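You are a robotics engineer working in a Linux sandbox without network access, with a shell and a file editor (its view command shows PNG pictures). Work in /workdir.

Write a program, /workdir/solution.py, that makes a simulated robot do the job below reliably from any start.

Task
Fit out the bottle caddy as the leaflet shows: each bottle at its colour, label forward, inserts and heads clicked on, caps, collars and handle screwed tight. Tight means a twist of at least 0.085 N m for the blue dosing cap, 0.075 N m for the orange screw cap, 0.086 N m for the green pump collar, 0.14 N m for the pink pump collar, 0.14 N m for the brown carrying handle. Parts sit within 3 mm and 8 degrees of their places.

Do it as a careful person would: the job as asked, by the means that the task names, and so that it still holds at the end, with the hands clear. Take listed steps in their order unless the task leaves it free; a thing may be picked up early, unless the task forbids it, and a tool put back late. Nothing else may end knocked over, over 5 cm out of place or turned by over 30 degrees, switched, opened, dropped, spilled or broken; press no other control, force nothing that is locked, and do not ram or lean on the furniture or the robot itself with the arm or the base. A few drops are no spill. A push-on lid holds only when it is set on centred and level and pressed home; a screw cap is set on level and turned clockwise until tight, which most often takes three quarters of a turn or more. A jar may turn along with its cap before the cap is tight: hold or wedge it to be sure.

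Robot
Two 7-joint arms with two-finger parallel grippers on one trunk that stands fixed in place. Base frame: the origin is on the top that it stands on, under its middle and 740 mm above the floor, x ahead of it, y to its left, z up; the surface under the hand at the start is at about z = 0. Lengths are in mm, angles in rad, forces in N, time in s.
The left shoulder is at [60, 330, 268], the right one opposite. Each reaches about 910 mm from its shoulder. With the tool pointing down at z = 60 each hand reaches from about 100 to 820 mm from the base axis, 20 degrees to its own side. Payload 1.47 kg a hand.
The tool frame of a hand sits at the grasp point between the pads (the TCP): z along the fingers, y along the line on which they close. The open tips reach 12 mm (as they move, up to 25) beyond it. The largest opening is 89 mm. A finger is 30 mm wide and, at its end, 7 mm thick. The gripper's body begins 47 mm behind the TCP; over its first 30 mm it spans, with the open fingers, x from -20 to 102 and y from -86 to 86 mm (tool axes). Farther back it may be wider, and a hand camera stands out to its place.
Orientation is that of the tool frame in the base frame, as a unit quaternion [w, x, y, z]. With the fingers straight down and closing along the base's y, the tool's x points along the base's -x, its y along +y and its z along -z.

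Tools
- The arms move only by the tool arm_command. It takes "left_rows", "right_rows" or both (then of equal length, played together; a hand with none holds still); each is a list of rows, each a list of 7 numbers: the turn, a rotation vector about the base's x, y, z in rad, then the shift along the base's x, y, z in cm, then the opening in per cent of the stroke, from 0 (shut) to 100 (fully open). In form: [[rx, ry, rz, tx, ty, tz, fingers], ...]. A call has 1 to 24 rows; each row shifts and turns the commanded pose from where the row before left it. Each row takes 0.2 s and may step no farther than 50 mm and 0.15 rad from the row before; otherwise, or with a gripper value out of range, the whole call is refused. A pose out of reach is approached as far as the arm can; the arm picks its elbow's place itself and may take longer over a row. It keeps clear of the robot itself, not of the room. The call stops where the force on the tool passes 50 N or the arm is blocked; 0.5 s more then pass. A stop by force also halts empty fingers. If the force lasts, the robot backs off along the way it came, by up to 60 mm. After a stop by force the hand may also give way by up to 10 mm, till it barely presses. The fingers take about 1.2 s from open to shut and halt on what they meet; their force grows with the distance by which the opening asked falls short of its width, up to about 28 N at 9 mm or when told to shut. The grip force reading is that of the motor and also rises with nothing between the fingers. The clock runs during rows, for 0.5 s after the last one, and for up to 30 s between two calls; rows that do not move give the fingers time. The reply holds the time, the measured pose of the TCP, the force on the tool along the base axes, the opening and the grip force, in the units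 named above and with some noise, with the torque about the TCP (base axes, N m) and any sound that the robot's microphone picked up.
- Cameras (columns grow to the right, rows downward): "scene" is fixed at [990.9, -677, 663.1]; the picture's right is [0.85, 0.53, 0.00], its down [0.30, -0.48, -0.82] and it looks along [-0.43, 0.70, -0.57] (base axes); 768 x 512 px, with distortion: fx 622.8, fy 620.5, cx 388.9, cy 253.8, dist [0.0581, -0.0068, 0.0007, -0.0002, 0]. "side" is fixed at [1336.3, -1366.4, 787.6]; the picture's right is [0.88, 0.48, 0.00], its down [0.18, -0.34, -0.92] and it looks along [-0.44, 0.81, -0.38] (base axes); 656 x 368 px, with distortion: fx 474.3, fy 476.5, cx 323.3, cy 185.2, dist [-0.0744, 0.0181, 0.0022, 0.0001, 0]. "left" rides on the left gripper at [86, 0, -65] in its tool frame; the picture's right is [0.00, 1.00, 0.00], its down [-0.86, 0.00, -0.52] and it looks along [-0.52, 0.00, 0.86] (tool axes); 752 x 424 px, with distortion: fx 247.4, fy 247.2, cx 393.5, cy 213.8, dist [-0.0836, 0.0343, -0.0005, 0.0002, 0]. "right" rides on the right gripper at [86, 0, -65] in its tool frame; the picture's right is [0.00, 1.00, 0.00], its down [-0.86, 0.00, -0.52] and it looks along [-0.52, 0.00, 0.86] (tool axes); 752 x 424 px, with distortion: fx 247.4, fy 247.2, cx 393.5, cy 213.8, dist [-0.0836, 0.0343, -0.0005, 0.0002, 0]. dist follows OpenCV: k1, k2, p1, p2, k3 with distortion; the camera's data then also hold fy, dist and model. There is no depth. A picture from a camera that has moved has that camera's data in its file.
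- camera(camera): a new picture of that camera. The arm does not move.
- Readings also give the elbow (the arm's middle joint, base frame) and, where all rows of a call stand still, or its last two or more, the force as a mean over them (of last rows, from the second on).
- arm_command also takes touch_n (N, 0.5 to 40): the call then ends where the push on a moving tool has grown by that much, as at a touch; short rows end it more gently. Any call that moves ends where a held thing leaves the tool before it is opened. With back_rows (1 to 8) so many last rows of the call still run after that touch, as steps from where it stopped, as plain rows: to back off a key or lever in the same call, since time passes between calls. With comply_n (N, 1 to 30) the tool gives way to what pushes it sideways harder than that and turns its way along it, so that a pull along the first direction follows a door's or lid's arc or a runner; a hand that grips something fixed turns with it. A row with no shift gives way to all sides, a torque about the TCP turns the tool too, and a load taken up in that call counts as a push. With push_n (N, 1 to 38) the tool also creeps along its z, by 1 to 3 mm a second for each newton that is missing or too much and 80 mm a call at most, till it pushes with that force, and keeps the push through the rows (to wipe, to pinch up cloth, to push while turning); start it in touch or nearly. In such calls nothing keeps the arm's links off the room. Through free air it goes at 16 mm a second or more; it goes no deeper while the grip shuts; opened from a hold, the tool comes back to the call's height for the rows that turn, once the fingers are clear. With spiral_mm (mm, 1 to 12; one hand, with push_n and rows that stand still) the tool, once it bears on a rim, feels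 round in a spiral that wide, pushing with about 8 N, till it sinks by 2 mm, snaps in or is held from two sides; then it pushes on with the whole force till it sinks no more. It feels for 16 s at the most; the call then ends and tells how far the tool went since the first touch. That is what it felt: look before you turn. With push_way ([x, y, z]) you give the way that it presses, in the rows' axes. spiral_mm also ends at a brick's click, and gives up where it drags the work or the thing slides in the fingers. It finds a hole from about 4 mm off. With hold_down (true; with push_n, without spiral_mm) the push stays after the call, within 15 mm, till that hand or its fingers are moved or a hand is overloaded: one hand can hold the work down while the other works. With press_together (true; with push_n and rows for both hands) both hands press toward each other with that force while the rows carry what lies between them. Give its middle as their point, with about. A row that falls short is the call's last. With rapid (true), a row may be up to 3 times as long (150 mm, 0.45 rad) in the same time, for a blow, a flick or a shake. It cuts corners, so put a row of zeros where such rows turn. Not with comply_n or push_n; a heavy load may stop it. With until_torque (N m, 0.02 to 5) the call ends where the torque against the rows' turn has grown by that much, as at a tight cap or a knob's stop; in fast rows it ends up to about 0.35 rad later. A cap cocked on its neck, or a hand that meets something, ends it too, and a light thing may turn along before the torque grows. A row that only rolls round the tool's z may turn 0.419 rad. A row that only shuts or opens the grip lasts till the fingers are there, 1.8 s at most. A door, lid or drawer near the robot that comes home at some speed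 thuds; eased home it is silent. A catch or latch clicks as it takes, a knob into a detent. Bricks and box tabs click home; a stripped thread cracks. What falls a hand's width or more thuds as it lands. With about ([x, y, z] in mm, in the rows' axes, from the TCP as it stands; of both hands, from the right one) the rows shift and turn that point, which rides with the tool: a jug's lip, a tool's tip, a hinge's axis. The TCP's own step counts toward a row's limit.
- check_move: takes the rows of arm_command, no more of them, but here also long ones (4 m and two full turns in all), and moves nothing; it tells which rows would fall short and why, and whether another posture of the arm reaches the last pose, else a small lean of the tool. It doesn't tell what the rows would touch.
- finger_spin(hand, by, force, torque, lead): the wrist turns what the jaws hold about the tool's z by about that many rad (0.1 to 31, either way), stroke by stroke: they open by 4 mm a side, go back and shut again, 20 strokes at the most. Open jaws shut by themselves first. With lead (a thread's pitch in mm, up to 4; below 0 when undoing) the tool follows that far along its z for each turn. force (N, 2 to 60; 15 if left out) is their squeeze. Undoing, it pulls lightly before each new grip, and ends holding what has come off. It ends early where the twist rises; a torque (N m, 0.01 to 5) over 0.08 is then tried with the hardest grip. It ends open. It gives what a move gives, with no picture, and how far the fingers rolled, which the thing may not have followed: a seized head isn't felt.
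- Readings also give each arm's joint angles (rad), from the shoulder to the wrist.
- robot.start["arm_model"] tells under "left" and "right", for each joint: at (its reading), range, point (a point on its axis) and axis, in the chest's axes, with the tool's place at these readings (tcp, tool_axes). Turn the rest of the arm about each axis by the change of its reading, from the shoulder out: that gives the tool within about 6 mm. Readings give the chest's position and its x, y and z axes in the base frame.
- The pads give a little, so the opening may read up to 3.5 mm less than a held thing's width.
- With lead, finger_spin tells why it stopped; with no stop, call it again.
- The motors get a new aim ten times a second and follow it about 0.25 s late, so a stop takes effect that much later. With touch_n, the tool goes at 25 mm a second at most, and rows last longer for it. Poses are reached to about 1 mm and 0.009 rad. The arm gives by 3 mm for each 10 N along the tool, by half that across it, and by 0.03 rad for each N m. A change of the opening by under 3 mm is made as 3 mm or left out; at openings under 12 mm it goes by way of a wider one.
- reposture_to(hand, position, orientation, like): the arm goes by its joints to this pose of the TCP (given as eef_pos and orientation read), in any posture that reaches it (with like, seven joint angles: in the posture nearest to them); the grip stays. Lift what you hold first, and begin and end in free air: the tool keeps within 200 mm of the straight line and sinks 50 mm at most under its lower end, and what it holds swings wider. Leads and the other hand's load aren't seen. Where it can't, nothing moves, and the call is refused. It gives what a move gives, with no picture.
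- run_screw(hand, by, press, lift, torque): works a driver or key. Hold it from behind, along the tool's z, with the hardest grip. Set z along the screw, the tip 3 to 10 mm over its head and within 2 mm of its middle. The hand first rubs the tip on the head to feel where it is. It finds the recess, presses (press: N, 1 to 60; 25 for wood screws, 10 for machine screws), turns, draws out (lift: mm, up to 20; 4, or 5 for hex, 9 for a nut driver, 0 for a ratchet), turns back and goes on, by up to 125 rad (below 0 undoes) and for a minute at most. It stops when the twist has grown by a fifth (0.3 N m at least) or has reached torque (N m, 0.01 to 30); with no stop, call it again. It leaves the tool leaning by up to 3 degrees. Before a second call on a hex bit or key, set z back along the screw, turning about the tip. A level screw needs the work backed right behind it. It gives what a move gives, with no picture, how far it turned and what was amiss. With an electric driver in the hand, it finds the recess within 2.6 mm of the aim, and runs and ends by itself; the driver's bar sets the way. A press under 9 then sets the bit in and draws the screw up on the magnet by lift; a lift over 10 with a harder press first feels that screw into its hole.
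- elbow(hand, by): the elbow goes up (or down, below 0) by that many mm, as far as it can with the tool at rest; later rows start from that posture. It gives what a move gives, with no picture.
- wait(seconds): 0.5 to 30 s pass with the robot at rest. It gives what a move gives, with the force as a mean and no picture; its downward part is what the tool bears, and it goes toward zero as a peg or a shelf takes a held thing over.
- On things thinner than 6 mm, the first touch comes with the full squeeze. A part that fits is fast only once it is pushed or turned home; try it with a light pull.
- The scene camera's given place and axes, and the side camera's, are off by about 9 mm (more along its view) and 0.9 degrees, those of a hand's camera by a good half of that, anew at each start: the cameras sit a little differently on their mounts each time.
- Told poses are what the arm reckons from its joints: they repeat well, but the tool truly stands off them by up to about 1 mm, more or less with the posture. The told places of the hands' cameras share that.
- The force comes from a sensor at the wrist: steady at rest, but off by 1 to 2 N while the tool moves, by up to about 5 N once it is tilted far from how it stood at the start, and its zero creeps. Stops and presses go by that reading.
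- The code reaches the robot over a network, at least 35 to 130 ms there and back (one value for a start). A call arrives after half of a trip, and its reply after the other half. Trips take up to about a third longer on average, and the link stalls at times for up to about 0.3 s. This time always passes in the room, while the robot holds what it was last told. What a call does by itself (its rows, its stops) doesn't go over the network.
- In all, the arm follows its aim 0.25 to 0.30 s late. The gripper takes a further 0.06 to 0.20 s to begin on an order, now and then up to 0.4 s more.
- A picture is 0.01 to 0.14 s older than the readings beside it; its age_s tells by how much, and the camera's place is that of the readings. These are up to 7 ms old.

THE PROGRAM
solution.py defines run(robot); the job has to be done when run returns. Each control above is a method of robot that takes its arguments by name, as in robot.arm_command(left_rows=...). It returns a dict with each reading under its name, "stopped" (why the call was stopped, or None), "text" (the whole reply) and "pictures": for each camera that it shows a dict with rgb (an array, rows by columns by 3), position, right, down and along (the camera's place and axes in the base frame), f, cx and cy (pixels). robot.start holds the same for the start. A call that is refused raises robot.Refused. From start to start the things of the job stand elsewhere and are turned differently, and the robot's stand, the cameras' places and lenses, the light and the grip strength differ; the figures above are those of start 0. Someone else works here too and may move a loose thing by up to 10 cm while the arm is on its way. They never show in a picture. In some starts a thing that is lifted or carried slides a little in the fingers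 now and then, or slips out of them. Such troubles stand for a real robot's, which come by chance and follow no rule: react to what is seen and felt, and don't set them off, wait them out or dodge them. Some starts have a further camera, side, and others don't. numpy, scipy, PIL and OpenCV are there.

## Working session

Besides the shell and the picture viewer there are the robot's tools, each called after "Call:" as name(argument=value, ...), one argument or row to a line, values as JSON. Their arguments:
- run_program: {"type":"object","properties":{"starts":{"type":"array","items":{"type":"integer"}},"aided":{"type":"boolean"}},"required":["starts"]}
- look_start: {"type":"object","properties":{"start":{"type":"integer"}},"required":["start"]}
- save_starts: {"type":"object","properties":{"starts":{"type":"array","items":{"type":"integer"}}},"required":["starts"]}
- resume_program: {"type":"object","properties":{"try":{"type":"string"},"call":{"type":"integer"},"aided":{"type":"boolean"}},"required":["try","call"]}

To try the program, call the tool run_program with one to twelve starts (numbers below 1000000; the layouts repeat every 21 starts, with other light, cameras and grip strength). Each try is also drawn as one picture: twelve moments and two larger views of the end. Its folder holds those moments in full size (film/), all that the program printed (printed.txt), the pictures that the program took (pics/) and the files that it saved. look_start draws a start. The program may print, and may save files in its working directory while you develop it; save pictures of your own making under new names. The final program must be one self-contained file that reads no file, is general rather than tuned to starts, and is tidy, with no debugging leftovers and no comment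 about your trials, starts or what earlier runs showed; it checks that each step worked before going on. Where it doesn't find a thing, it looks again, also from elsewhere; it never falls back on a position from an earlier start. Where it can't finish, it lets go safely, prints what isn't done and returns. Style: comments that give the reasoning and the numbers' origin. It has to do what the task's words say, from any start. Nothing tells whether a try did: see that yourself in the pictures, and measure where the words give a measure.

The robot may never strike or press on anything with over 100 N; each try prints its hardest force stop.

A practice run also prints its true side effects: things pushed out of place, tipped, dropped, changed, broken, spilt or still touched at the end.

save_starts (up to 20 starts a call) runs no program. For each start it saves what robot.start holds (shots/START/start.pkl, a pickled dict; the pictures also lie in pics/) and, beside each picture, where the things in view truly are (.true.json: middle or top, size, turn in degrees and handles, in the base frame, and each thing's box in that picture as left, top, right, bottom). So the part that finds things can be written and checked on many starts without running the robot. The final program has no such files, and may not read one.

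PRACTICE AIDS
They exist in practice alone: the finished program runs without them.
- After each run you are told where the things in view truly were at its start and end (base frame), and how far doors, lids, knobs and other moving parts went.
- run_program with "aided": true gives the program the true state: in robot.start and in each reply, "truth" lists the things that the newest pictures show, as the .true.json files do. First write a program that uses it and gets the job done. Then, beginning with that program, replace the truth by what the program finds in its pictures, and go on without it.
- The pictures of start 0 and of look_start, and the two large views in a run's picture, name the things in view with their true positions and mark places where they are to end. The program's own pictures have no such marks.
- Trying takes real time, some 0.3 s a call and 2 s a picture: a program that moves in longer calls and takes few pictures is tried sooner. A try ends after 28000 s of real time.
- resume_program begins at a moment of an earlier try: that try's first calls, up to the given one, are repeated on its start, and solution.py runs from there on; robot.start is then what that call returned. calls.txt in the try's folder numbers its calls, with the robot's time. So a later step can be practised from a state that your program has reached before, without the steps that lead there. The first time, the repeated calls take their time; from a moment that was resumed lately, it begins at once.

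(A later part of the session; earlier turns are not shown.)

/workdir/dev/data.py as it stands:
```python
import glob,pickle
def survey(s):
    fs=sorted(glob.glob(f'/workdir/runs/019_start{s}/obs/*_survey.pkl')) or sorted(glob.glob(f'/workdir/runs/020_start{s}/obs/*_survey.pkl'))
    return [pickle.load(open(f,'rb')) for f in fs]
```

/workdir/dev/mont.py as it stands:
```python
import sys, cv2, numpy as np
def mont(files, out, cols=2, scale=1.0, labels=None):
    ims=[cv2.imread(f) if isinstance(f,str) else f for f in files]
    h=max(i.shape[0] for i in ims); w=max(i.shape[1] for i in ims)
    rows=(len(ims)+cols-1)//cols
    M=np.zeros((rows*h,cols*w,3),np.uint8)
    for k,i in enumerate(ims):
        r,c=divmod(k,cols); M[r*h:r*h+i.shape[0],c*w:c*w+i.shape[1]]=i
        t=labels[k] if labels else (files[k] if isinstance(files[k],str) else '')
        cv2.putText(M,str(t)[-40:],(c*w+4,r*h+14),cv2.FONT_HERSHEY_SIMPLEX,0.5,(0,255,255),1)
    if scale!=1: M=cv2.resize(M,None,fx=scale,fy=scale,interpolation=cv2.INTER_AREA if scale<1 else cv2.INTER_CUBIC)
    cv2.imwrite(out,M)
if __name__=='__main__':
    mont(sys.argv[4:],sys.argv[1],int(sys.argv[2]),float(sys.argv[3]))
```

```bash
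cd /workdir; cat dev/src/45_plan.py dev/src/50_skills.py
```

```text
# ---------------------------------------------------------------------------------------------
# Choosing grips
# ---------------------------------------------------------------------------------------------

BACK_OFF = Pose(p=-25 * Z)     # the tool comes to a grip, and leaves it, along its own axis
FLOOR_GAP = 1.5                # what the fingers leave over the board: the arm is true to about 1 mm
Plan = collections.namedtuple("Plan", "hand grip opening end")


class Grip:
    """A way to hold a part. tips is the pose of the tool's axes at the finger tips, in the part's
    frame. Merit is counted in millimetres of clearance that it is worth."""

    def __init__(self, part, tips, merit, lean=None):
        points = tips.inverse()(part.shape.points)
        gripped = points[(np.abs(points[:, 0]) < 15) & (points[:, 2] < 0) & (points[:, 2] > -40), 1]
        self.width, middle = np.ptp(gripped), (gripped.max() + gripped.min()) / 2
        # In a grip from the side, the open fingers have to pass the whole part.
        self.span = self.width if lean is None else 2 * np.abs(points[:, 1] - middle).max()
        self.tool = tips @ Pose(p=[0, middle, -tip_reach(self.width)])
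        self.merit, self.lean = merit, lean

    def floor_gap(self, part, terrain):
        tool = part.pose @ self.tool
        return min(terrain.floor_gap(tool(gripper_points(round(width)))) for width in (self.width, self.span + 14))


def top_grips(part, terrain):
    """Grips along the part's axis: across a bottle's faces, beside a head's nozzle, else anyhow."""
    spins = {"bottle": np.arange(4) * PI / 2,
             "head": np.add.outer([0, PI], [-0.3, 0, 0.3]).ravel()}.get(part.kind, np.arange(24) * PI / 12)
    grips = [Grip(part, Pose(pointing_down(spin), Z * (part.sizes.tips + higher)), -2 * higher)
             for spin in spins for higher in (0, 2.5, 5) if part.sizes.tips + higher < part.shape.height - 3]
    return [grip for grip in grips if grip.floor_gap(part, terrain) > FLOOR_GAP]


def side_grips(part, terrain):
    """Grips that close level across the axis of a part that is not upright, with the tool pitched
    toward its top: pitching the tool the other way afterwards stands the part up."""
    leans = [toward(side) for side in ([heading(part.pose.axis)] if part.pose.tilt < 2.7 else np.arange(8) * PI / 4)]
    low, high = part.sizes.waist
    waist = part.pose(Z * np.arange(low, high + 0.5)[:, None])
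    heights = np.linspace(low, high, 7)[1::2] if high - low > 4 else [(low + high) / 2]
    diameter = 2 * np.abs(part.shape.points[np.abs(part.shape.points[:, 2] - heights[-1]) < 3.5, 1]).max()
    grips = []
    for lean, pitch, camera_side in itertools.product(leans, np.radians([-15, 0, 15, 27, 35, 42, 49, 55]), (1, -1)):
        R = tool_axes(-math.cos(pitch) * Z - math.sin(pitch) * lean, camera_side * lean)
        for height, across, depth in itertools.product(heights, (-10, -5, 0, 5, 10), (4, 7, 10, 15)):
            tips = Pose(R, part.pose(Z * height) + R @ [across, 0, depth])
            if terrain.floor_gap(tips([[15, 0, 0], [-15, 0, 0]])) < FLOOR_GAP:
                continue
            # A grip is the firmer the longer the line of contact and the deeper it lies in the pads.
            x, _, z = tips.inverse()(waist).T
            inside = np.minimum(15 - np.abs(x), -z)
            merit = 2.5 * math.sqrt(min(smoothstep(inside, 1.5, 5).sum(), 16)) + 0.6 * min(inside.max(), 10)
            grip = Grip(part, part.pose.inverse() @ tips, merit, lean)
            gap = grip.floor_gap(part, terrain)
            grip.merit += min(gap, 4) - 5 * (grip.width > diameter + 1.5)      # or it would pinch a nozzle
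            gripper = gripper_shape(round(min(STROKE, grip.span + 14)))
            if gap > FLOOR_GAP and gripper.distance(grip.tool.inverse()(part.shape.points[::3])).min() > 5:
                grips.append(grip)
    return grips


def set_downs(part, grip, tilt):
    """Ways to let the part go on the board at that tilt: (merit, tool pose over the origin).
    The fingers or the camera may meet the board first. A squat part can then be let go a little
    above it and still leaning, by 16 degrees less than it could lean without falling over."""
    squat = part.shape.height < 35
    spare = math.atan2(np.abs(part.shape.pieces[0].corners[:, 1]).max(), part.shape.middle[2]) - math.radians(16)
    lean = unit(flat(part.pose.axis)) if grip.lean is None else grip.lean
    for extra in np.arange(0, spare, math.radians(6)) if squat and grip.lean is not None else [0.0]:
        pose = Pose(swing(part.pose.axis, math.cos(tilt + extra) * Z + math.sin(tilt + extra) * lean) @ part.pose.R)
        lowest = pose(part.shape.corners)[:, 2].min()
        gap = max(0.0, lowest + FLOOR_GAP - (pose @ grip.tool)(gripper_points(round(grip.width)))[:, 2].min())
        tool = (pose @ grip.tool).shifted(Z * (BOARD_TOP + gap - lowest) - flat(pose(part.shape.middle)))
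        lean_of_tool = angle_between(tool.axis, -Z)
        if gap <= 6 * squat and lean_of_tool < math.radians(58):
            yield -1.2 * gap - 10 * extra - 4 * lean_of_tool ** 2, tool


def on_spots(tool, spots):
    """A set-down at each of the spots, turned in twelve ways."""
    return [Pose(turn(Z * side), flat(spot)) @ tool for spot in spots for side in np.arange(12) * PI / 6]


def on_seat(part, seat, hold):
    """The tool's poses with the part home: one if its front matters, else at every turn."""
    return [seat.spun(spin) @ hold.inverse() for spin in np.arange(1 if part.has_front else 24) * PI / 12]


def room(terrain, tool, opening):
    """The gripper's clearance at a pose and on its way there."""
    cloud = gripper_points(round(min(STROKE, opening)))
    return min(terrain.clearance(pose(cloud)) for pose in (tool, tool @ BACK_OFF))


def best_end(hand, terrain, tools, opening, rise):
    """The roomiest and easiest of the tool's poses that the hand reaches from that much higher, or None."""
    rooms = [room(terrain, tool, opening) for tool in tools]
    for k in np.argsort([hand.effort(tool) - min(gap, 14) for tool, gap in zip(tools, rooms)]):
        if rooms[k] >= LEAST_ROOM and hand.reaches(tools[k], terrain, rise):
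            return tools[k]
    return None


def overlook(part, tool):
    """The upright pose from which the hand first looks at a part that it is going to grip."""
    return Pose(pointing_down(heading(tool.R[:, 0])), [*part.middle[:2], max(CRUISE, tool.p[2])])


def best_plan(hands, part, terrain, ways, end_terrain):
    """The best hand and grip to take the part with, or None. A way is its merit, a grip, and a
    function that lists the tool's poses at which that grip could end."""
    ranked = []
    for merit, grip, ends in sorted(ways, key=lambda way: -way[0])[:400]:
        tool = part.pose @ grip.tool
        # Less play between the open fingers and the part is worth it only to gain room outside.
        options = [(min(gap, 14) - cost, grip.span + play) for play, cost in ((14, 0), (8, 4))
                   for gap in [room(terrain, tool, grip.span + play)] if gap >= LEAST_ROOM]
        if options:
            worth, opening = max(options)
            ranked += [(merit + worth - hand.effort(tool), hand, grip, opening, ends) for hand in hands]
    tries = 0
    for _, hand, grip, opening, ends in sorted(ranked, key=lambda option: -option[0]):
        tool = part.pose @ grip.tool
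        if tries < 60 and hand.reaches(overlook(part, tool), terrain) and hand.reaches(tool, terrain, 130):
            tries += 1
            end = best_end(hand, end_terrain, ends(), grip.span + 10, part.lift)
            if end is not None:
                return Plan(hand, grip, opening, end)
    return None


def plan_fitting(hands, world, part):
    """A plan that takes the part straight to its seat, or None."""
    end_terrain = world.terrain(part, *world.stack(part))
    terrain = end_terrain if world.has_entered(part) else world.terrain(part)
    if part.pose.tilt < 0.7:
        grips = top_grips(part, terrain)
    elif part.kind == "pump":
        # A pump cannot be stood up, so it goes into the neck in a pitched grip. The pads must end
        # so little below its flange that its body has entered before they meet the neck.
        grips = [grip for grip in side_grips(part, terrain) if angle_between(grip.tool.axis, -Z) < 1.0
                 and grip.tool(gripper_shape(round(grip.width)).corners)[:, 2].min() > 71]
    else:
        return None
    ways = [(grip.merit, grip, functools.partial(on_seat, part, world.seat(part), grip.tool.inverse())) for grip in grips]
    return best_plan(hands, part, terrain, ways, end_terrain)


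def plan_setting_down(hands, world, part, tilt):
    """A plan that leaves the part at that tilt on a free spot of the board, or None."""
    terrain = world.terrain(part)
    grips = (top_grips(part, terrain) if part.pose.tilt < 0.7 else []) + (side_grips(part, terrain) if part.pose.tilt > 0.14 else [])
    spots = terrain.free_spots(part.shape.radius if tilt else part.shape.high[0])
    ways = [(grip.merit + merit, grip, functools.partial(on_spots, tool, spots))
            for grip in grips for merit, tool in set_downs(part, grip, tilt)]
    return best_plan(hands, part, terrain, ways, terrain)
# ---------------------------------------------------------------------------------------------
# Handling
# ---------------------------------------------------------------------------------------------

# Where a part is tried when it catches on its seat's rim: a lattice of 0.9 mm, the nearest first.
# The cameras judge the way along the tool's x less well, so the search spreads faster that way.
PECKS = sorted((0.9 * np.array([i + j / 2, j * 0.866, 0]) for i in range(-6, 7) for j in range(-6, 7)),
               key=lambda offset: math.hypot(offset[0], 1.4 * offset[1]))[:40]


def camera_side(tool):
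    return unit(flat(tool.R[:, 0]))


def looks(hand, terrain, tool, offsets):
    """Close pictures from above a pose of the tool, shifted toward its camera by each offset.
    At -70 the camera looks straight down, where an error in height does not move what it sees."""
    views = []
    for offset in offsets:
        pose = tool.shifted(offset * camera_side(tool))
        if offset == 0 or hand.reaches(pose.shifted(Z * max(0.0, terrain.rise(pose(hand.cloud()), 20))), terrain):
            hand.travel(pose, terrain, *([] if offset else [tool]))
            views.append(hand.look())
    return views


def look_round(hand, terrain, centre, offset):
    """Pictures from four sides, starting with the side that the wrist is nearer to."""
    views = []
    for roll in np.array([2.4, 0.8, -0.8, -2.4]) * math.copysign(1, hand.roll(hand.aim)):
        side = heading(centre - hand.shoulder) + roll
        pose = Pose(pointing_down(side), centre + offset * toward(side))
        if hand.reaches(pose.shifted(Z * max(0.0, terrain.rise(pose(hand.cloud()), 20))), terrain):
            hand.travel(pose, terrain)
            views.append(hand.look())
    return views


def see_load(hand, world, view):
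    """The load's pose in the tool frame as this view has it. If it has slid, then mostly
    downward, or about the line between the pads."""
    pivot = Z * np.clip(hand.hold.inverse()(Z * 15)[2], 0, hand.load.shape.height)
    if fit(view.load, [view], world.things(), [1.5, 0.5, 5, 0.03, 0.1, 0.1 if hand.load.has_front else 0.002],
           axes=pointing_down(heading(view.tool.R[:, 0])), pivot=pivot) < FOUND:
        raise Trouble(f"the {hand.load.name} is not seen in the fingers")
    return view.tool.inverse() @ view.load.pose


def check_load(hand, world, view):
    """Notes whether the load has slid. Only the change since it was gripped is taken from the
    pictures, since a single view is unsure of distances but unsure alike each time."""
    hold = see_load(hand, world, view) @ hand.hold_less_seen
    corners = hand.load.shape.corners
    if np.linalg.norm(hold(corners) - hand.hold(corners), axis=1).max() > 0.8:
        hand.hold = hold


def pick(world, part, plan):
    """Looks at the part closely, grips it and notes how it sits in the fingers."""
    hand, grip, terrain = plan.hand, plan.grip, world.terrain()
    hand.asked = min(STROKE, plan.opening)
    tool = part.pose @ grip.tool
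    wide = looks(hand, terrain, overlook(part, tool), [0])
    for other in world.loose():
        if world.seems_gone(other, wide):
            other.last_place, other.pose = other.middle, None
            raise Trouble(f"the {other.name} is not where it was")
    views = looks(hand, terrain, overlook(part, tool).at_height(tool.p[2]), [-70]) + looks(hand, terrain, tool @ BACK_OFF, [0])
    world.refit(part, views)
    hand.move(Pose((part.pose @ grip.tool).R, [*(part.pose @ grip.tool @ BACK_OFF).p[:2], hand.aim.p[2]]))
    hand.approach(part.pose @ grip.tool @ BACK_OFF)
    hand.approach(part.pose @ grip.tool)
    world.refit(part, [*views, hand.look()])
    if norm((part.pose @ grip.tool).p - hand.pose.p) > 1.5:
        hand.approach(part.pose @ grip.tool)
    hand.grip(0)
    if not -7 < hand.opening - grip.width < 3:
        raise Trouble(f"the fingers closed to {hand.opening:.0f} mm on the {part.name}")
    # The pads centre the part between them; what is off along them, and about them, stays.
    error = hand.pose.inverse() @ part.pose @ grip.tool
    hand.hold = Pose(turn(rotvec(error.R) * Y), error.p * [1, 0, 1]) @ grip.tool.inverse()
    hand.load, hand.span, part.pose = part, grip.span, None
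    hand.hold_less_seen = see_load(hand, world, hand.look()).inverse() @ hand.hold


def unload(hand):
    """From now on the part counts as standing where the hand has brought it."""
    part, hand.load = hand.load, None
    part.pose = hand.pose @ hand.hold
    part.last_place = part.middle


def let_go(hand):
    """Takes the push off what is held, opens, and backs away along the tool's axis."""
    hand.play([hand.pose])
    hand.grip(max(hand.opening, hand.span) + 10)
    hand.move(hand.aim @ BACK_OFF, step=10)


def set_down(hand, world, end):
    """Lowers the load until it, or the fingers, touch the board, and lets go."""
    part, terrain, planned = hand.load, world.terrain(), end @ hand.hold
    hand.travel(end, terrain, end)
    check_load(hand, world, hand.look())
    end = planned @ hand.hold.inverse()
    end = end.shifted(-Z * min(0.0, terrain.floor_gap(end(hand.cloud()))))
    hand.move(end.at_height(max(end.p[2] + 10, hand.aim.p[2])))
    hand.approach(end.shifted(7 * Z))
    hand.feel(end.shifted(-3 * Z), 2, 0.7)
    unload(hand)
    let_go(hand)
    if part.pose.tilt < 0.75:
        part.pose = Pose(swing(part.pose.axis, Z) @ part.pose.R, [*part.pose.p[:2], BOARD_TOP])


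def place(hand, world):
    """Brings the load onto its seat. Parts have under a millimetre of play and catch on flat rims,
    so it is lowered lightly, and where it catches it is lifted and tried a little to one side."""
    part, sizes, terrain = hand.load, hand.load.sizes, world.terrain()
    end = best_end(hand, world.terrain(*world.stack(part)), on_seat(part, world.seat(part), hand.hold),
                   hand.span + 10, part.lift - 30)
    if end is None:
        raise Trouble(f"the {part.name} cannot be brought to its seat as it is held")
    spin = heading((world.seat(part).inverse() @ end @ hand.hold).R[:, 0])

    def tool(height):
        return world.seat(part).spun(spin).shifted(Z * (height - sizes.home)) @ hand.hold.inverse()

    def look_again(view):
        check_load(hand, world, view)
        world.refit_seat(part, [*views, view])

    def height():
        return (hand.pose @ hand.hold).p[2] - BOARD_TOP

    *views, last = looks(hand, terrain, end, [-70, 0] if angle_between(end.axis, -Z) < 0.3 else [0])
    look_again(last)
    views.append(last)
    hand.move(tool(max(height(), sizes.rim + 8)))
    hand.approach(tool(sizes.rim + 8))
    for count, peck in enumerate(PECKS):
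        if count % 8 == 0:
            hand.move(tool(sizes.rim + 6))
            look_again(hand.look())
        offset = pointing_down(heading(end.R[:, 0])) @ peck
        hand.line_up(tool(sizes.rim + 2.5).shifted(offset), hand.hold(Z * 66 if part.kind == "pump" else Z * 0))
        bottom = tool(sizes.home - 3).shifted(offset)
        hand.feel(bottom, 2, 0.7)
        if height() < sizes.entered:
            if height() > sizes.home + 2 and part.kind in ("bottle", "pump"):
                hand.feel(bottom, 3, 0.7)       # it may only have rubbed on the way
            return
        hand.move(hand.aim.shifted(3 * Z))
    raise Trouble(f"the {part.name} does not enter its seat")


def press(hand):
    """Pushes down until the part snaps home. The arm's give would add half as much force sideways
    and tip the caddy, so the tool yields that way. Push fits take up to 35 N."""
    def push(force):
        hand.play([hand.aim] * 8, push_n=force, comply_n=2)
        return "snap" in hand.link.readings["text"]

    snapped = any(push(force) for force in (20, 30, 38, 38))
    snapped |= push(1)
    hand.aim = hand.pose
    return snapped


def screw(hand, world, part):
    """Turns the part clockwise, stroke by stroke, to a little over twice the twist asked for,
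    which brings it against its stop. The fingers may slip sooner; 1.4 times will then do."""
    terrain = world.terrain(part, *world.stack(part))
    lead, most_turn = (1.25, 90) if part.kind == "handle" else (3.0, 30)     # threads' pitch, and twice their length
    goal, least = 2.2 * TIGHT[part.name], 1.4 * TIGHT[part.name]
    axis, zero, turned, strained = part.pose.p, hand.twist, 0.0, 0.0
    while turned < most_turn:
        twist = hand.twist - zero
        if twist > goal or (twist > least and strained > 0.9):
            return
        # The twist builds up over the last half radian and the arm stops late, so that is done slowly.
        slow = twist > 0.05
        poses = hand.rolling(axis, -0.03 if slow else -ROW_RAD, lead, terrain)
        if poses:
            before = hand.pose
            hand.play(poses, until_torque=max(0.03, goal - twist) if slow else 0.06)
            angle = (heading(before.R[:, 0]) - heading(hand.pose.R[:, 0]) + 0.5) % (2 * PI) - 0.5
            turned, strained = turned + max(angle, 0.05), strained + angle * (twist > least)
            continue
        level = hand.pose.p[2]
        hand.play([hand.aim.at_height(level)])
        hand.grip(hand.opening + 9)
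        hand.move(Pose(pointing_down(heading(hand.aim.R[:, 0])), [*axis[:2], level]))
        while poses := hand.rolling(axis, ROW_RAD, 0, terrain):
            hand.play(poses)
        zero, turned = hand.twist, turned + 0.5
        hand.grip(0)
        hand.play([hand.aim.shifted(-Z)])      # 2 N keep it on its thread
    raise Trouble(f"the {part.name} does not come tight")


def square_bottle(hand, world, part):
    """Tightening wrings the bottle by up to 9 degrees in its pocket: turns it back by its cap."""
    bottle, back = world.stack(part)[0], 0.12
    for _ in range(3):
        hand.move(hand.aim.turned(Z * back, part.pose.p))
        bottle.pose = bottle.pose.spun(-world.misfit(bottle)[3])
        world.refit_bottle(bottle, [hand.look()])
        back = -world.misfit(bottle)[3]
        if abs(back) < 0.04:
            break


def look_over(hand, world, part):
    """Looks at a part on its seat from the tags' side, where labels and nozzles are, and returns
    how far it is from home."""
    terrain, seat = world.terrain(), world.seat(part)
    side = heading(seat.p - hand.shoulder)
    side += np.clip(wrap(heading(seat.R[:, 0]) - side), -2.4, 2.4)
    views = looks(hand, terrain, Pose(pointing_down(side), part.pose(Z * part.shape.height)), [60, 0, -70])
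    world.refit_seat(part, views)
    part.find_front(views, world.things(part))
    world.refit(part, views, standing=False)
    return world.misfit(part)


def fasten(hand, world):
    """Brings the part that the hand holds on its seat home, lets go and checks it."""
    part = hand.load
    unload(hand)
    if part.has_front:
        hand.move(hand.aim.turned(-Z * world.misfit(part)[3], part.pose.p))
    elif part.kind == "insert" and not press(hand):
        raise Trouble(f"the {part.name} did not click")
    elif part.name in TIGHT:
        screw(hand, world, part)
        part.pose = part.pose.at_height(world.seat(part).p[2])
        if part.kind != "handle":
            square_bottle(hand, world, part)
    let_go(hand)
    part.pose = world.seat(part).shifted(Z * 2 * (part.kind == "head"))
    aside, above, lean, turned = look_over(hand, world, part)
    if part.kind == "head" and world.has_entered(part) and abs(turned) < 0.07:
        # The pads would slide on a head at 24 N, so the shut tips press on its top.
        top = Pose(hand.aim.R, part.pose(Z * (part.shape.height + tip_reach(0))))
        hand.grip(0)
        hand.travel(top, world.terrain())
        hand.approach(top.shifted(4 * Z))
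        hand.feel(top.shifted(-5 * Z), 2, 0.7)
        snapped = press(hand)
        hand.move(hand.aim @ BACK_OFF, step=10)
        hand.grip(40)
        if not snapped:
            raise Trouble(f"the {part.name} did not click")
        part.pose = world.seat(part)
        aside, above, lean, turned = look_over(hand, world, part)
    # The task allows 3 mm and 8 degrees.
    if aside > 2.5 or above > 2.5 or lean > 0.1 or abs(turned) > 0.07 + 0.04 * (part.kind == "bottle"):
        raise Trouble(f"the {part.name} is not home")
    world.fitted.append(part)
```

```bash
cd /workdir; cat dev/src/60_task.py dev/mock.py dev/mockall.sh dev/build.py dev/ed.py
```

```text
# ---------------------------------------------------------------------------------------------
# The job
# ---------------------------------------------------------------------------------------------

STEPS = ("bottle", "insert", "cap", "pump", "collar", "head", "handle")     # the leaflet's order
ATTEMPTS = 8
SURVEY_HEIGHT = 230.0


class Job:
    """One arm works at a time; the other waits at its side of the table."""

    def __init__(self, robot):
        link = Link(robot)
        self.hands = [Hand(link, "right"), Hand(link, "left")]
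        self.world = World()

    def holder(self):
        return next((hand for hand in self.hands if hand.load is not None), None)

    def held(self):
        return [hand.load for hand in self.hands]

    def parking(self, hand):
        return Pose(pointing_down(hand.side * 0.5), [380, hand.side * 520, 280])

    def park(self, hand):
        if not hand.parked:
            hand.travel(self.parking(hand), self.world.terrain())
            hand.parked = True

    def use(self, hand):
        for other in self.hands:
            if other is not hand:
                self.park(other)
        return hand

    def nearest_hand(self, point):
        return self.use(min(self.hands, key=lambda hand: norm(point - hand.shoulder) - 150 * (not hand.parked)))

    def unfold(self):
        """An arm may start in a posture that is unfit for this table, so it is parked by its joints."""
        for hand in self.hands:
            hand.move(hand.aim.at_height(max(hand.aim.p[2], 280)))
            if not hand.can_follow(self.parking(hand)):
                hand.reposture(self.parking(hand), next(hand.postures(self.parking(hand))))
            self.park(hand)

    # Finding

    def survey(self):
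        """Pictures of the whole table, from two stations for each hand."""
        views = []
        for hand in self.hands:
            self.use(hand)
            if hand.load is None:
                hand.grip(STROKE)
            for y in (125, 370):
                views += look_round(hand, self.world.terrain(), np.array([490, hand.side * y, SURVEY_HEIGHT]), 40)
        return views

    def review(self, point):
        """Looks round a place where something may have changed, and then everywhere if a part is lost."""
        world = self.world
        centre = np.array([*np.clip(point[:2], [380, -430], [600, 430]), SURVEY_HEIGHT])
        views = look_round(self.nearest_hand(centre), world.terrain(), centre, 40)
        box = np.clip(centre + [[-220, -220, -1e3], [220, 220, 1e3]], *SEARCHED)
        world.review(views, box, self.held())
        if world.lost(self.held()):
            world.review(views + self.survey(), SEARCHED, self.held())

    def examine(self, part):
        """Looks at a part from four sides, close by, and finds its attitude anew."""
        world, middle = self.world, part.middle
        views = look_round(self.nearest_hand(middle), world.terrain(), middle + 40 * Z, 0)
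        box = middle + np.outer([-1, 1], [1, 1, 1]) * (part.shape.radius + 40)
        world.search([part], Evidence(views, *np.maximum(box, SEARCHED[0])), views)
        if part.pose is None:
            raise Trouble(f"the {part.name} is not where it was")

    # Fitting

    def shift(self, part, tilt):
        """Sets the part on a free spot at that tilt, if there is a way to."""
        plan = plan_setting_down(self.hands, self.world, part, tilt)
        if plan is not None:
            pick(self.world, part, plan._replace(hand=self.use(plan.hand)))
            set_down(plan.hand, self.world, plan.end)
        return plan is not None

    def free_up(self, part):
        """Stands the part up, or else moves it or the nearest thing in the way to more room.
        What is upside down is laid on its side first."""
        def as_it_is(thing):
            return thing.pose.tilt if 0.7 <= thing.pose.tilt < 2.3 else PI / 2 * (thing.pose.tilt > 2)

        tries = [(part, 0.0)] if part.kind != "pump" and part.pose.tilt < 2.3 else []
        gaps = {other: other.distance(part.pose(part.shape.corners)).min() for other in self.world.loose()}
        tries += [(other, as_it_is(other)) for other in sorted(gaps, key=gaps.get)
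                  if gaps[other] < 60 and (other.kind != "pump" or other.pose.tilt > 0.7)]
        for other, tilt in tries:
            if self.shift(other, tilt):
                return self.examine(other)
        raise Trouble(f"no way was found to grip the {part.name}")

    def install(self, part):
        """Takes the part from wherever it is, or goes on with it in the hand, until it is home."""
        world, hand, entered = self.world, self.holder(), False
        if hand is None:
            if part.pose is None:
                raise Trouble(f"the {part.name} was not found")
            if part.pose.tilt > 0.14 or part.kind == "head":
                self.examine(part)
            for _ in range(4):
                if plan := plan_fitting(self.hands, world, part):
                    break
                self.free_up(part)
            else:
                raise Trouble(f"the {part.name} did not come to rest where it can be gripped")
            hand, entered = self.use(plan.hand), world.has_entered(part)
            pick(world, part, plan)
        if not entered:
            place(self.use(hand), world)
        fasten(hand, world)

    def put_aside(self, hand):
        """Sets the load down on a free spot, as it is held."""
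        terrain, part = self.world.terrain(), hand.load
        tool = hand.aim.shifted(-flat((hand.aim @ hand.hold)(part.shape.middle)))
        tool = tool.shifted(Z * (BOARD_TOP - tool(hand.cloud())[:, 2].min()))
        ends = on_spots(tool, terrain.free_spots(part.shape.radius / 2))
        end = best_end(self.use(hand), terrain, ends, hand.span + 10, part.lift)
        if end is None:
            raise Trouble(f"there is no room to set the {part.name} down")
        set_down(hand, self.world, end)

    def release(self):
        """After trouble: notes a lost load, and takes the fingers off what they were working on."""
        for hand in self.hands:
            if hand.load is not None:
                hand.load.last_place = hand.pose(hand.hold.p)
                if hand.opening < 3:
                    hand.load = None
            if hand.load is None and hand.asked == 0:
                let_go(hand)

    def recover(self, part, attempt):
        self.release()
        hand = self.holder()
        if hand is not None and (hand.load is not part or (attempt % 2 and part.kind != "pump")):
            self.put_aside(hand)
        places = [other.last_place for other in (*self.world.lost(self.held()), part) if other.last_place is not None]
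        self.review(places[0] if places else self.world.caddy.pose.p)

    def do(self, part):
        for attempt in range(ATTEMPTS):
            try:
                if attempt:
                    self.recover(part, attempt - 1)
                return self.install(part)
            except Trouble as trouble:
                print(f"{part.name}: {trouble}")
        raise Trouble(f"the {part.name} could not be fitted")

    def work(self):
        world = self.world
        self.unfold()
        world.read_survey(self.survey())
        for kind in STEPS:
            while todo := [part for part in world.parts.values() if part.kind == kind and part not in world.fitted]:
                # What stands upright goes first, which leaves more room for the rest.
                self.do(min(todo, key=lambda part: PI if part.pose is None else round(part.pose.tilt, 0)))

    def finish(self):
        """Lets go of what is still held and takes the hands out of the way."""
        for action in (self.release, lambda: self.holder() and self.put_aside(self.holder()),
                       *(functools.partial(self.park, hand) for hand in self.hands)):
            try:
                action()
            except Trouble as trouble:
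                print(trouble)
        undone = [name for name, part in self.world.parts.items() if part not in self.world.fitted]
        print(f"Not done: {', '.join(undone)}." if undone else "The caddy is fitted out.")


def run(robot):
    job = Job(robot)
    try:
        job.work()
    except Trouble as trouble:
        print(f"Giving up: {trouble}.")
    job.finish()
"""kinematic mock: checks planning and motion logic without perception"""
from off import *
import resource, traceback
class Refused(Exception): pass
class Robot:
    Refused=Refused
    def __init__(s,n):
        s.start=pickle.load(open(f'/workdir/shots/{n}/start.pkl','rb')); s.r={k:v for k,v in s.start.items() if k not in('pictures','arm_model')}
        s.K={h:Kinematics(s.start,h) for h in('left','right')}; s.P={}; s.J={}; s.t=0; s.width=0; s.turned=0; s.n=dict(repost=0,pics=0,calls=0); s.low={}; s.j1=9; s.j7=0
        for h in s.K:
            w,x,y,z=s.r[h+'_orientation']; s.P[h]=Pose(Rotation.from_quat([x,y,z,w]).as_matrix(),s.r[h+'_eef_pos']); s.J[h]=np.array(s.r[h+'_joint angles'])
            s.start['pictures'][h]=s.pic(h)
    def pic(s,h):
        c=s.P[h]@NOMINAL_MOUNT; p=dict(s.start['pictures'][h]); p.update(position=c.p,right=c.R[:,0],down=c.R[:,1],along=c.R[:,2]); return p
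    def reply(s,h,stopped=None,text=''):
        x,y,z,w=Rotation.from_matrix(s.P[h].R).as_quat(); s.n['calls']+=1
        s.r.update({h+'_orientation':[w,x,y,z],h+'_eef_pos':s.P[h].p,h+'_joint angles':s.J[h],'stopped':stopped,'text':text,'time':s.t}); return dict(s.r)
    def camera(s,camera): s.n['pics']+=1; r=s.reply(camera); r['pictures']={camera:s.pic(camera)}; return r
    def ik(s,h,P,J):
        keep=SAFE_JOINTS.copy(); SAFE_JOINTS[:]=[[-9]*7,[9]*7]; J=s.K[h].solve(P,J); SAFE_JOINTS[:]=keep
        assert J is not None,('unreachable',P.p); return J
    def reposture_to(s,hand,position,orientation,like):
        w,x,y,z=orientation; s.P[hand]=Pose(Rotation.from_quat([x,y,z,w]).as_matrix(),position); s.J[hand]=s.ik(hand,s.P[hand],np.array(like)-[.1,0,-.1,0,0,0,0]); s.n['repost']+=1; s.t+=2; return s.reply(hand)
    def arm_command(s,left_rows=None,right_rows=None,touch_n=None,until_torque=None,push_n=None,comply_n=None):
        h='left' if left_rows else 'right'; hand=[x for x in job.hands if x.name==h][0]; W=job.world; s.t+=0.6
        assert 0<len(left_rows or right_rows)<=24
        for row in left_rows or right_rows:
            assert norm(row[:3])<=0.15 and norm(row[3:6])<=5 and 0<=row[6]<=100,row
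            s.P[h]=s.P[h].turned(row[:3]).shifted(np.array(row[3:6])*10); s.J[h]=s.ik(h,s.P[h],s.J[h]); s.t+=max(0.2,norm(row[3:6])*0.4*bool(touch_n))
            s.r[h+'_opening']=max(row[6]*STROKE/100,s.width if row[6]==0 else 0); P=s.P[h]
            if W.leaflet.pose is not None:
                s.j1=min(s.j1,s.J[h][0]); s.j7=max(s.j7,abs(s.J[h][6]))
                if norm(row[:6])>1e-6:
                    pts=P(gripper_points(round(s.r[h+'_opening']))); 
                    for th in [*W.things(),W.leaflet]:
                        if norm(th.middle-P.p)<th.shape.radius+200 and th is not s.cur and not (s.cur and th in W.stack(s.cur)):
                            d=th.distance(pts).min()
                            if d<3: s.low[(s.cur and s.cur.name,th.name)]=min(d,s.low.get((s.cur and s.cur.name,th.name),9))
            if until_torque:
                s.turned-=row[2]; tw=max(0,s.turned-(50 if s.cur.kind=='handle' else 12))*0.3; old=s.r[h+'_torque'][2]
                if tw-old>until_torque: s.r[h+'_torque']=[0,0,tw]; return s.reply(h,'as was asked')
            if touch_n and touch_n<5:
                L=hand.load
                if L is None: return s.reply(h,'as was asked')
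                pose=P@hand.hold
                if norm(flat(pose.p-W.seat(L).p))<6 and pose.p[2]<W.seat(L).p[2]+{'insert':1.5,'cap':4,'collar':6,'head':1.5,'handle':9}.get(L.kind,0): s.turned=0; return s.reply(h,'as was asked')
                if P(hand.cloud())[:,2].min()<8: return s.reply(h,'as was asked')
        s.r[h+'_torque']=[0,0,max(0,s.turned-(50 if s.cur.kind=='handle' else 12))*0.3 if until_torque else 0]
        return s.reply(h,text='snap' if push_n else '')
    cur=None
lib.fit=lambda *a,**k:0.6
lib.Part.find_front=lambda *a:1
lib.Evidence=lambda *a:None
lib.World.search=lambda *a:None
lib.World.review=lambda *a:None
opick=lib.pick
def pick2(world,part,plan):
    rb.width=plan.grip.width; rb.cur=part; tool=part.pose@plan.grip.tool
    if V or part.pose.tilt>0.14: notes.append('%s t%.0f %s tool%.0f>%.0f w%.0f room%.0f'%(part.name,np.degrees(part.pose.tilt),plan.hand.name[0],np.degrees(angle_between(tool.axis,-Z)),np.degrees(angle_between(plan.end.axis,-Z)),plan.grip.width,room(world.terrain(part),tool,plan.opening)))
    opick(world,part,plan)
lib.pick=pick2
def run_one(n,edit=None):
    global job,rb,notes
    notes=[]; rb=Robot(n); job=lib.Job(rb); t=time.time()
    def read(self,views):
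        P=pickle.load(open(f'/workdir/dev/cache/w{n}.pkl','rb'))[0]
        for th in (self.board,self.caddy,self.stand,self.leaflet,*self.parts.values()): th.pose=P[th.name]
        T=truth(n)
        for nm,p in self.parts.items():
            tr=T[NAMES[nm]]
            if p.pose is None: print('missing',nm); self.fitted.append(p); p.pose=Pose(p=[400,-800,0]); continue
            if 10<tr['tilt']<45:
                a=np.radians(tr['tilt']); p.pose=p.pose.turned(rotvec(swing(p.pose.axis,np.cos(a)*Z+np.sin(a)*unit(flat(p.pose.axis)))),p.middle)
        for p in self.parts.values():
            if p.pose is not None and p.kind not in('pump','handle'): p.refit([],[])
            if p.pose is not None:
                pts=p.pose(p.shape.corners); g=(pts[:,2]-8*self.board.covers(pts,0)).min()
                if g<4: p.pose=p.pose.shifted(-Z*g)
        if edit: edit(self)
    lib.World.read_survey=read
    lib.ATTEMPTS=2
    try: job.work()
    except Exception as e: print('FAIL',repr(e)); V and traceback.print_exc()
    print(n,'t%.0f cpu%.0f'%(rb.t,time.time()-t),*rb.n.values(),'j1 %.2f j7 %.2f'%(rb.j1,rb.j7),{k:round(v,1) for k,v in rb.low.items()} or '','; '.join(notes),flush=True)
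V='-v' in sys.argv
if __name__=='__main__':
    for n in map(int,[a for a in sys.argv[1:] if a!='-v']): run_one(n)
cd /workdir/dev; python build.py
timeout 570 python mock.py 0 1 2 3 4 5 6 7 8 9 > /tmp/m1.txt 2>&1 &
timeout 570 python mock.py 10 11 12 13 14 15 16 17 19 20 > /tmp/m2.txt 2>&1; wait
cat /tmp/m1.txt /tmp/m2.txt | sed 's/ w[0-9]* room/ r/g; s/ tool/ /g; s/brown handle/H/g; s/pink pump/P/g; s/blue bottle/B/g; s/blue insert/I/g; s/np.float64//g' | cut -c1-330
"""build.py [experiment]: dev/src/*.py -> dev/lib.py and solution.py"""
import sys, glob
src=''.join(open(f).read().rstrip('\n')+'\n\n\n' for f in sorted(glob.glob('/workdir/dev/src/*.py'))).rstrip('\n')+'\n'
open('/workdir/dev/lib.py','w').write(src)
for extra in sys.argv[1:]: src+='\n\n'+open(extra).read()
open('/workdir/solution.py','w').write(src)
compile(src,'solution.py','exec')
import glob
def sub(f,a,b,n=1):
    f=glob.glob(f'/workdir/dev/src/{f}*.py')[0] if f.isdigit() else f
    s=open(f).read(); assert s.count(a)>=1,(f,a); open(f,'w').write(s.replace(a,b) if n==0 else s.replace(a,b,n))
def between(f,a,b,new):
    f=glob.glob(f'/workdir/dev/src/{f}*.py')[0] if f.isdigit() else f
    s=open(f).read(); i=s.index(a); j=s.index(b,i) if b else len(s); open(f,'w').write(s[:i]+new+s[j:])
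```

```bash
cd /workdir; cat dev/off.py dev/exp/hooks.py dev/t_survey.py; ls runs/020_start11 runs/020_start11/pics | head -30; head -c 1500 runs/020_start11/calls.txt; cat shots/11/pics/000_scene.true.json | head -c 1500
```

```text
"""offline helpers: views from saved pictures"""
import sys; sys.path.insert(0,'/workdir/dev')
import subprocess
from lib import *
import lib, pickle, glob, time
from data import survey
from truth import truth
from mont import mont
np.set_printoptions(precision=2,suppress=True,linewidth=200)
class FakeHand:
    def __init__(s,name): s.name=name; s.mount=NOMINAL_MOUNT; s.balance=np.ones(3); s.opening=88.7; s.load=None; s.side=1 if name=='left' else -1
def mkview(p,hands):
    h=hands[p['cam']]; h.opening=float(p['st'][h.name+'_opening'])
    axes=np.column_stack([p['right'],p['down'],p['along']])
    tool=Pose(turn(rotvec(axes)),p['position'])@NOMINAL_MOUNT.inverse()
    return View(p,h,tool)
def load_views(s):
    hands={n:FakeHand(n) for n in('left','right')}
    return hands,[mkview(p,hands) for p in survey(s)]
def draw(view,things,box=None,s=4,reach=1.5,gain=1.0):
    im=np.clip(view.rgb*view.hand.balance*gain,0,255).astype(np.uint8)[...,::-1]
    if box is None: box=(0,0,752,424)
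    l,t,r,b=box; pad=400
    im=cv2.copyMakeBorder(im,pad,pad,pad,pad,cv2.BORDER_CONSTANT)[t+pad:b+pad,l+pad:r+pad]
    im=cv2.resize(im,None,fx=s,fy=s,interpolation=cv2.INTER_CUBIC)
    for th in things:
        e=Edges(view,th,[o for o in things if o is not th],reach)
        if not len(e.points): continue
        d=e.local[:,3:6]@th.pose.R.T*e.local[:,12:13]*0.3
        A=(view.project(e.points-d)[0]-[l,t]+.5)*s; B=(view.project(e.points+d)[0]-[l,t]+.5)*s
        for a,b_,c,o in zip(A,B,e.clarity,e.offset):
            col=(0,255,255) if c>0.4 and abs(o)<1 else (0,0,255)
            cv2.line(im,tuple((a*16).astype(int)),tuple((b_*16).astype(int)),col,1,cv2.LINE_AA,4)
    return im
def around(view,thing,others=(),size=240,margin=1.25):
    px,ok=view.project(thing.pose(thing.shape.corners)); c=(px.min(0)+px.max(0))/2; r=int(max(np.ptp(px,axis=0))*margin/2)+3
    r=min(r,300); c=np.clip(c,[-90,-90],[840,510]).astype(int)
    return cv2.resize(draw(view,[thing,*others],(c[0]-r,c[1]-r,c[0]+r,c[1]+r),max(1,round(size/2/r))),(size,size))
def calibrated(s):
    hands,views=load_views(s); m,b,c=pickle.load(open(f'/tmp/cal{s}.pkl','rb'))
    for n,h in hands.items(): h.mount,h.balance=m[n]
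    return hands,views,Thing('board',BOARD,b),Thing('caddy',CADDY,c)
NAMES={'blue bottle':'blue bottle','green bottle':'green bottle','orange bottle':'orange bottle','pink bottle':'pink bottle','brown handle':'brown carrying handle','blue cap':'blue dosing cap','orange cap':'orange screw cap','pink collar':'pink pump collar','green collar':'green pump collar','pink pump':'thick foam pump','green pump':'thin spray pump','pink head':'pink foam head','green head':'green spray head','blue insert':'pale blue pour spout','orange insert':'pale orange dropper plug'}
def boxmid(p): return p.pose((p.shape.low+p.shape.high)/2)
def save_world(path,w,hands):
    pickle.dump(({t.name:t.pose for t in (w.board,w.caddy,w.stand,w.leaflet,*w.parts.values())},None,{n:(h.mount,h.balance) for n,h in hands.items()}),open(path,'wb'))
def world_of(s):
    hands,views=load_views(s); P,cl,m=pickle.load(open(f'/workdir/dev/cache/w{s}.pkl','rb')); w=World()
    for t in (w.board,w.caddy,w.stand,w.leaflet,*w.parts.values()): t.pose=P[t.name]
    for n,h in hands.items(): h.mount,h.balance=m[n]
    return w,hands,views
# ---- development hooks ----
import os, pickle, time
np.set_printoptions(precision=2,suppress=True,linewidth=220)
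os.makedirs('obs',exist_ok=True)
from off import *
import resource
for s in map(int,sys.argv[1:]):
    hands,views=load_views(s); w=World(); t=time.time(); w.read_survey(views); T=truth(s); line=[]
    for n,p in w.parts.items():
        tr=T[NAMES[n]]
        if p.pose is None: line.append('%s NONE %.2f;'%(n,p.score)); continue
        d=boxmid(p)-tr['centre']; dt=np.degrees(p.pose.tilt)-tr['tilt']
        dy=np.degrees(wrap(heading(p.pose.R[:,1])-np.radians(tr['yaw']))) if p.kind in('bottle','head') and tr['tilt']<5 else 0
        if norm(d)>3.2 or abs(dt)>7 or p.score<0.42 or abs(dy)>6: line.append('%s %.2f %s t%.0f y%.0f;'%(n[0]+n.split()[1][:3],p.score,d.round(0),dt,dy))
    save_world(f'/workdir/dev/cache/w{s}.pkl',w,hands)
    print(s,'%.0fs %dMB'%(time.time()-t,resource.getrusage(0).ru_maxrss/1024),*line,flush=True)
runs/020_start11:
calls.txt
film
film.png
log.txt
obs
pics
printed.txt
solution.py

runs/020_start11/pics:
000_left.json
000_left.png
000_right.json
000_right.png
000_scene.json
000_scene.png
000_side.json
000_side.png
006_right.json
006_right.png
009_right.json
009_right.png
013_right.json
013_right.png
016_right.json
016_right.png
020_right.json
020_right.png
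024_right.json
1 1.0 s reposture_to
2 3.4 s arm_command
3 5.4 s arm_command
4 6.2 s arm_command
5 6.3 s camera
6 9.4 s arm_command
7 10.2 s arm_command
8 10.2 s camera
9 13.3 s arm_command
10 14.1 s arm_command
11 14.1 s camera
12 17.2 s arm_command
13 18.0 s arm_command
14 18.0 s camera
15 20.6 s arm_command
16 22.3 s arm_command
17 22.3 s camera
18 25.3 s arm_command
19 26.2 s arm_command
20 26.2 s camera
21 29.2 s arm_command
22 30.1 s arm_command
23 30.1 s camera
24 33.1 s arm_command
25 33.9 s arm_command
26 34.0 s camera
27 35.1 s reposture_to
28 38.2 s arm_command
29 40.2 s arm_command
30 41.8 s arm_command
31 41.9 s camera
32 44.9 s arm_command
33 45.7 s arm_command
34 45.8 s camera
35 47.0 s reposture_to
36 50.0 s arm_command
37 50.8 s arm_command
38 50.9 s camera
39 54.0 s arm_command
40 54.8 s arm_command
41 54.8 s camera
42 57.4 s arm_command
43 59.1 s arm_command
44 59.1 s camera
45 62.1 s arm_command
46 63.0 s arm_command
47 63.0 s camera
48 66.1 s arm_command
49 66.9 s arm_command
50 66.9 s camera
51 70.0 s arm_command
52 70.9 s arm_command
53 70.9 s camera
54 71.9 s reposture_to
55 74.9 s arm_command
{"time_s": 0.0, "things": [{"name": "wooden bottle caddy", "centre": [425.0, -70.0, 33.0], "size": [310.0, 70.0, 50.0], "yaw": 90.0, "tilt": 0, "foot_top_z": [8.0, 58.0], "box": [241, 177, 371, 305]}, {"name": "blue bottle", "centre": [385.0, -378.0, 58.0], "size": [44.0, 44.0, 100.0], "yaw": -159.0, "tilt": 0, "foot_top_z": [8.0, 108.0], "box": [150, 319, 197, 366]}, {"name": "green bottle", "centre": [509.0, -243.0, 58.0], "size": [44.0, 44.0, 100.0], "yaw": 160.0, "tilt": 0, "foot_top_z": [8.0, 108.0], "box": [264, 297, 302, 344]}, {"name": "orange bottle", "centre": [474.0, -391.0, 58.0], "size": [44.0, 44.0, 100.0], "yaw": 78.0, "tilt": 0, "foot_top_z":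 [8.0, 108.0], "box": [183, 353, 230, 402]}, {"name": "pink bottle", "centre": [424.0, -264.0, 58.0], "size": [44.0, 44.0, 100.0], "yaw": -86.0, "tilt": 0, "foot_top_z": [8.0, 108.0], "box": [218, 279, 259, 328]}, {"name": "thin spray pump", "centre": [400.0, 145.0, 71.0], "size": [22.0, 22.0, 110.0], "yaw": 90.0, "tilt": 0, "foot_top_z": [16.0, 126.0], "box": [358, 133, 369, 145]}, {"name": "thick foam pump", "centre": [449.0, 314.0, 20.0], "size": [34.0, 34.0, 110.0], "yaw": -17.0, "tilt": 83, "foot_top_z": [-6.0, 46.0], "box": [407, 124, 444, 146]}, {"name": "pale blue pour spout", "centre": [629.0, -404.0, 19.0], "size": [30.0, 30.0, 21.0], "yaw": 179.0, "tilt": 0, "foot_top_z": [8.0, 29.0], "box": [267, 435, 287, 455]}, {"name": "blue dosing cap", "centre": [561.0, -395.0, 24.0], "size": [37.0, 37.0, 31.0], "yaw": 71.
```

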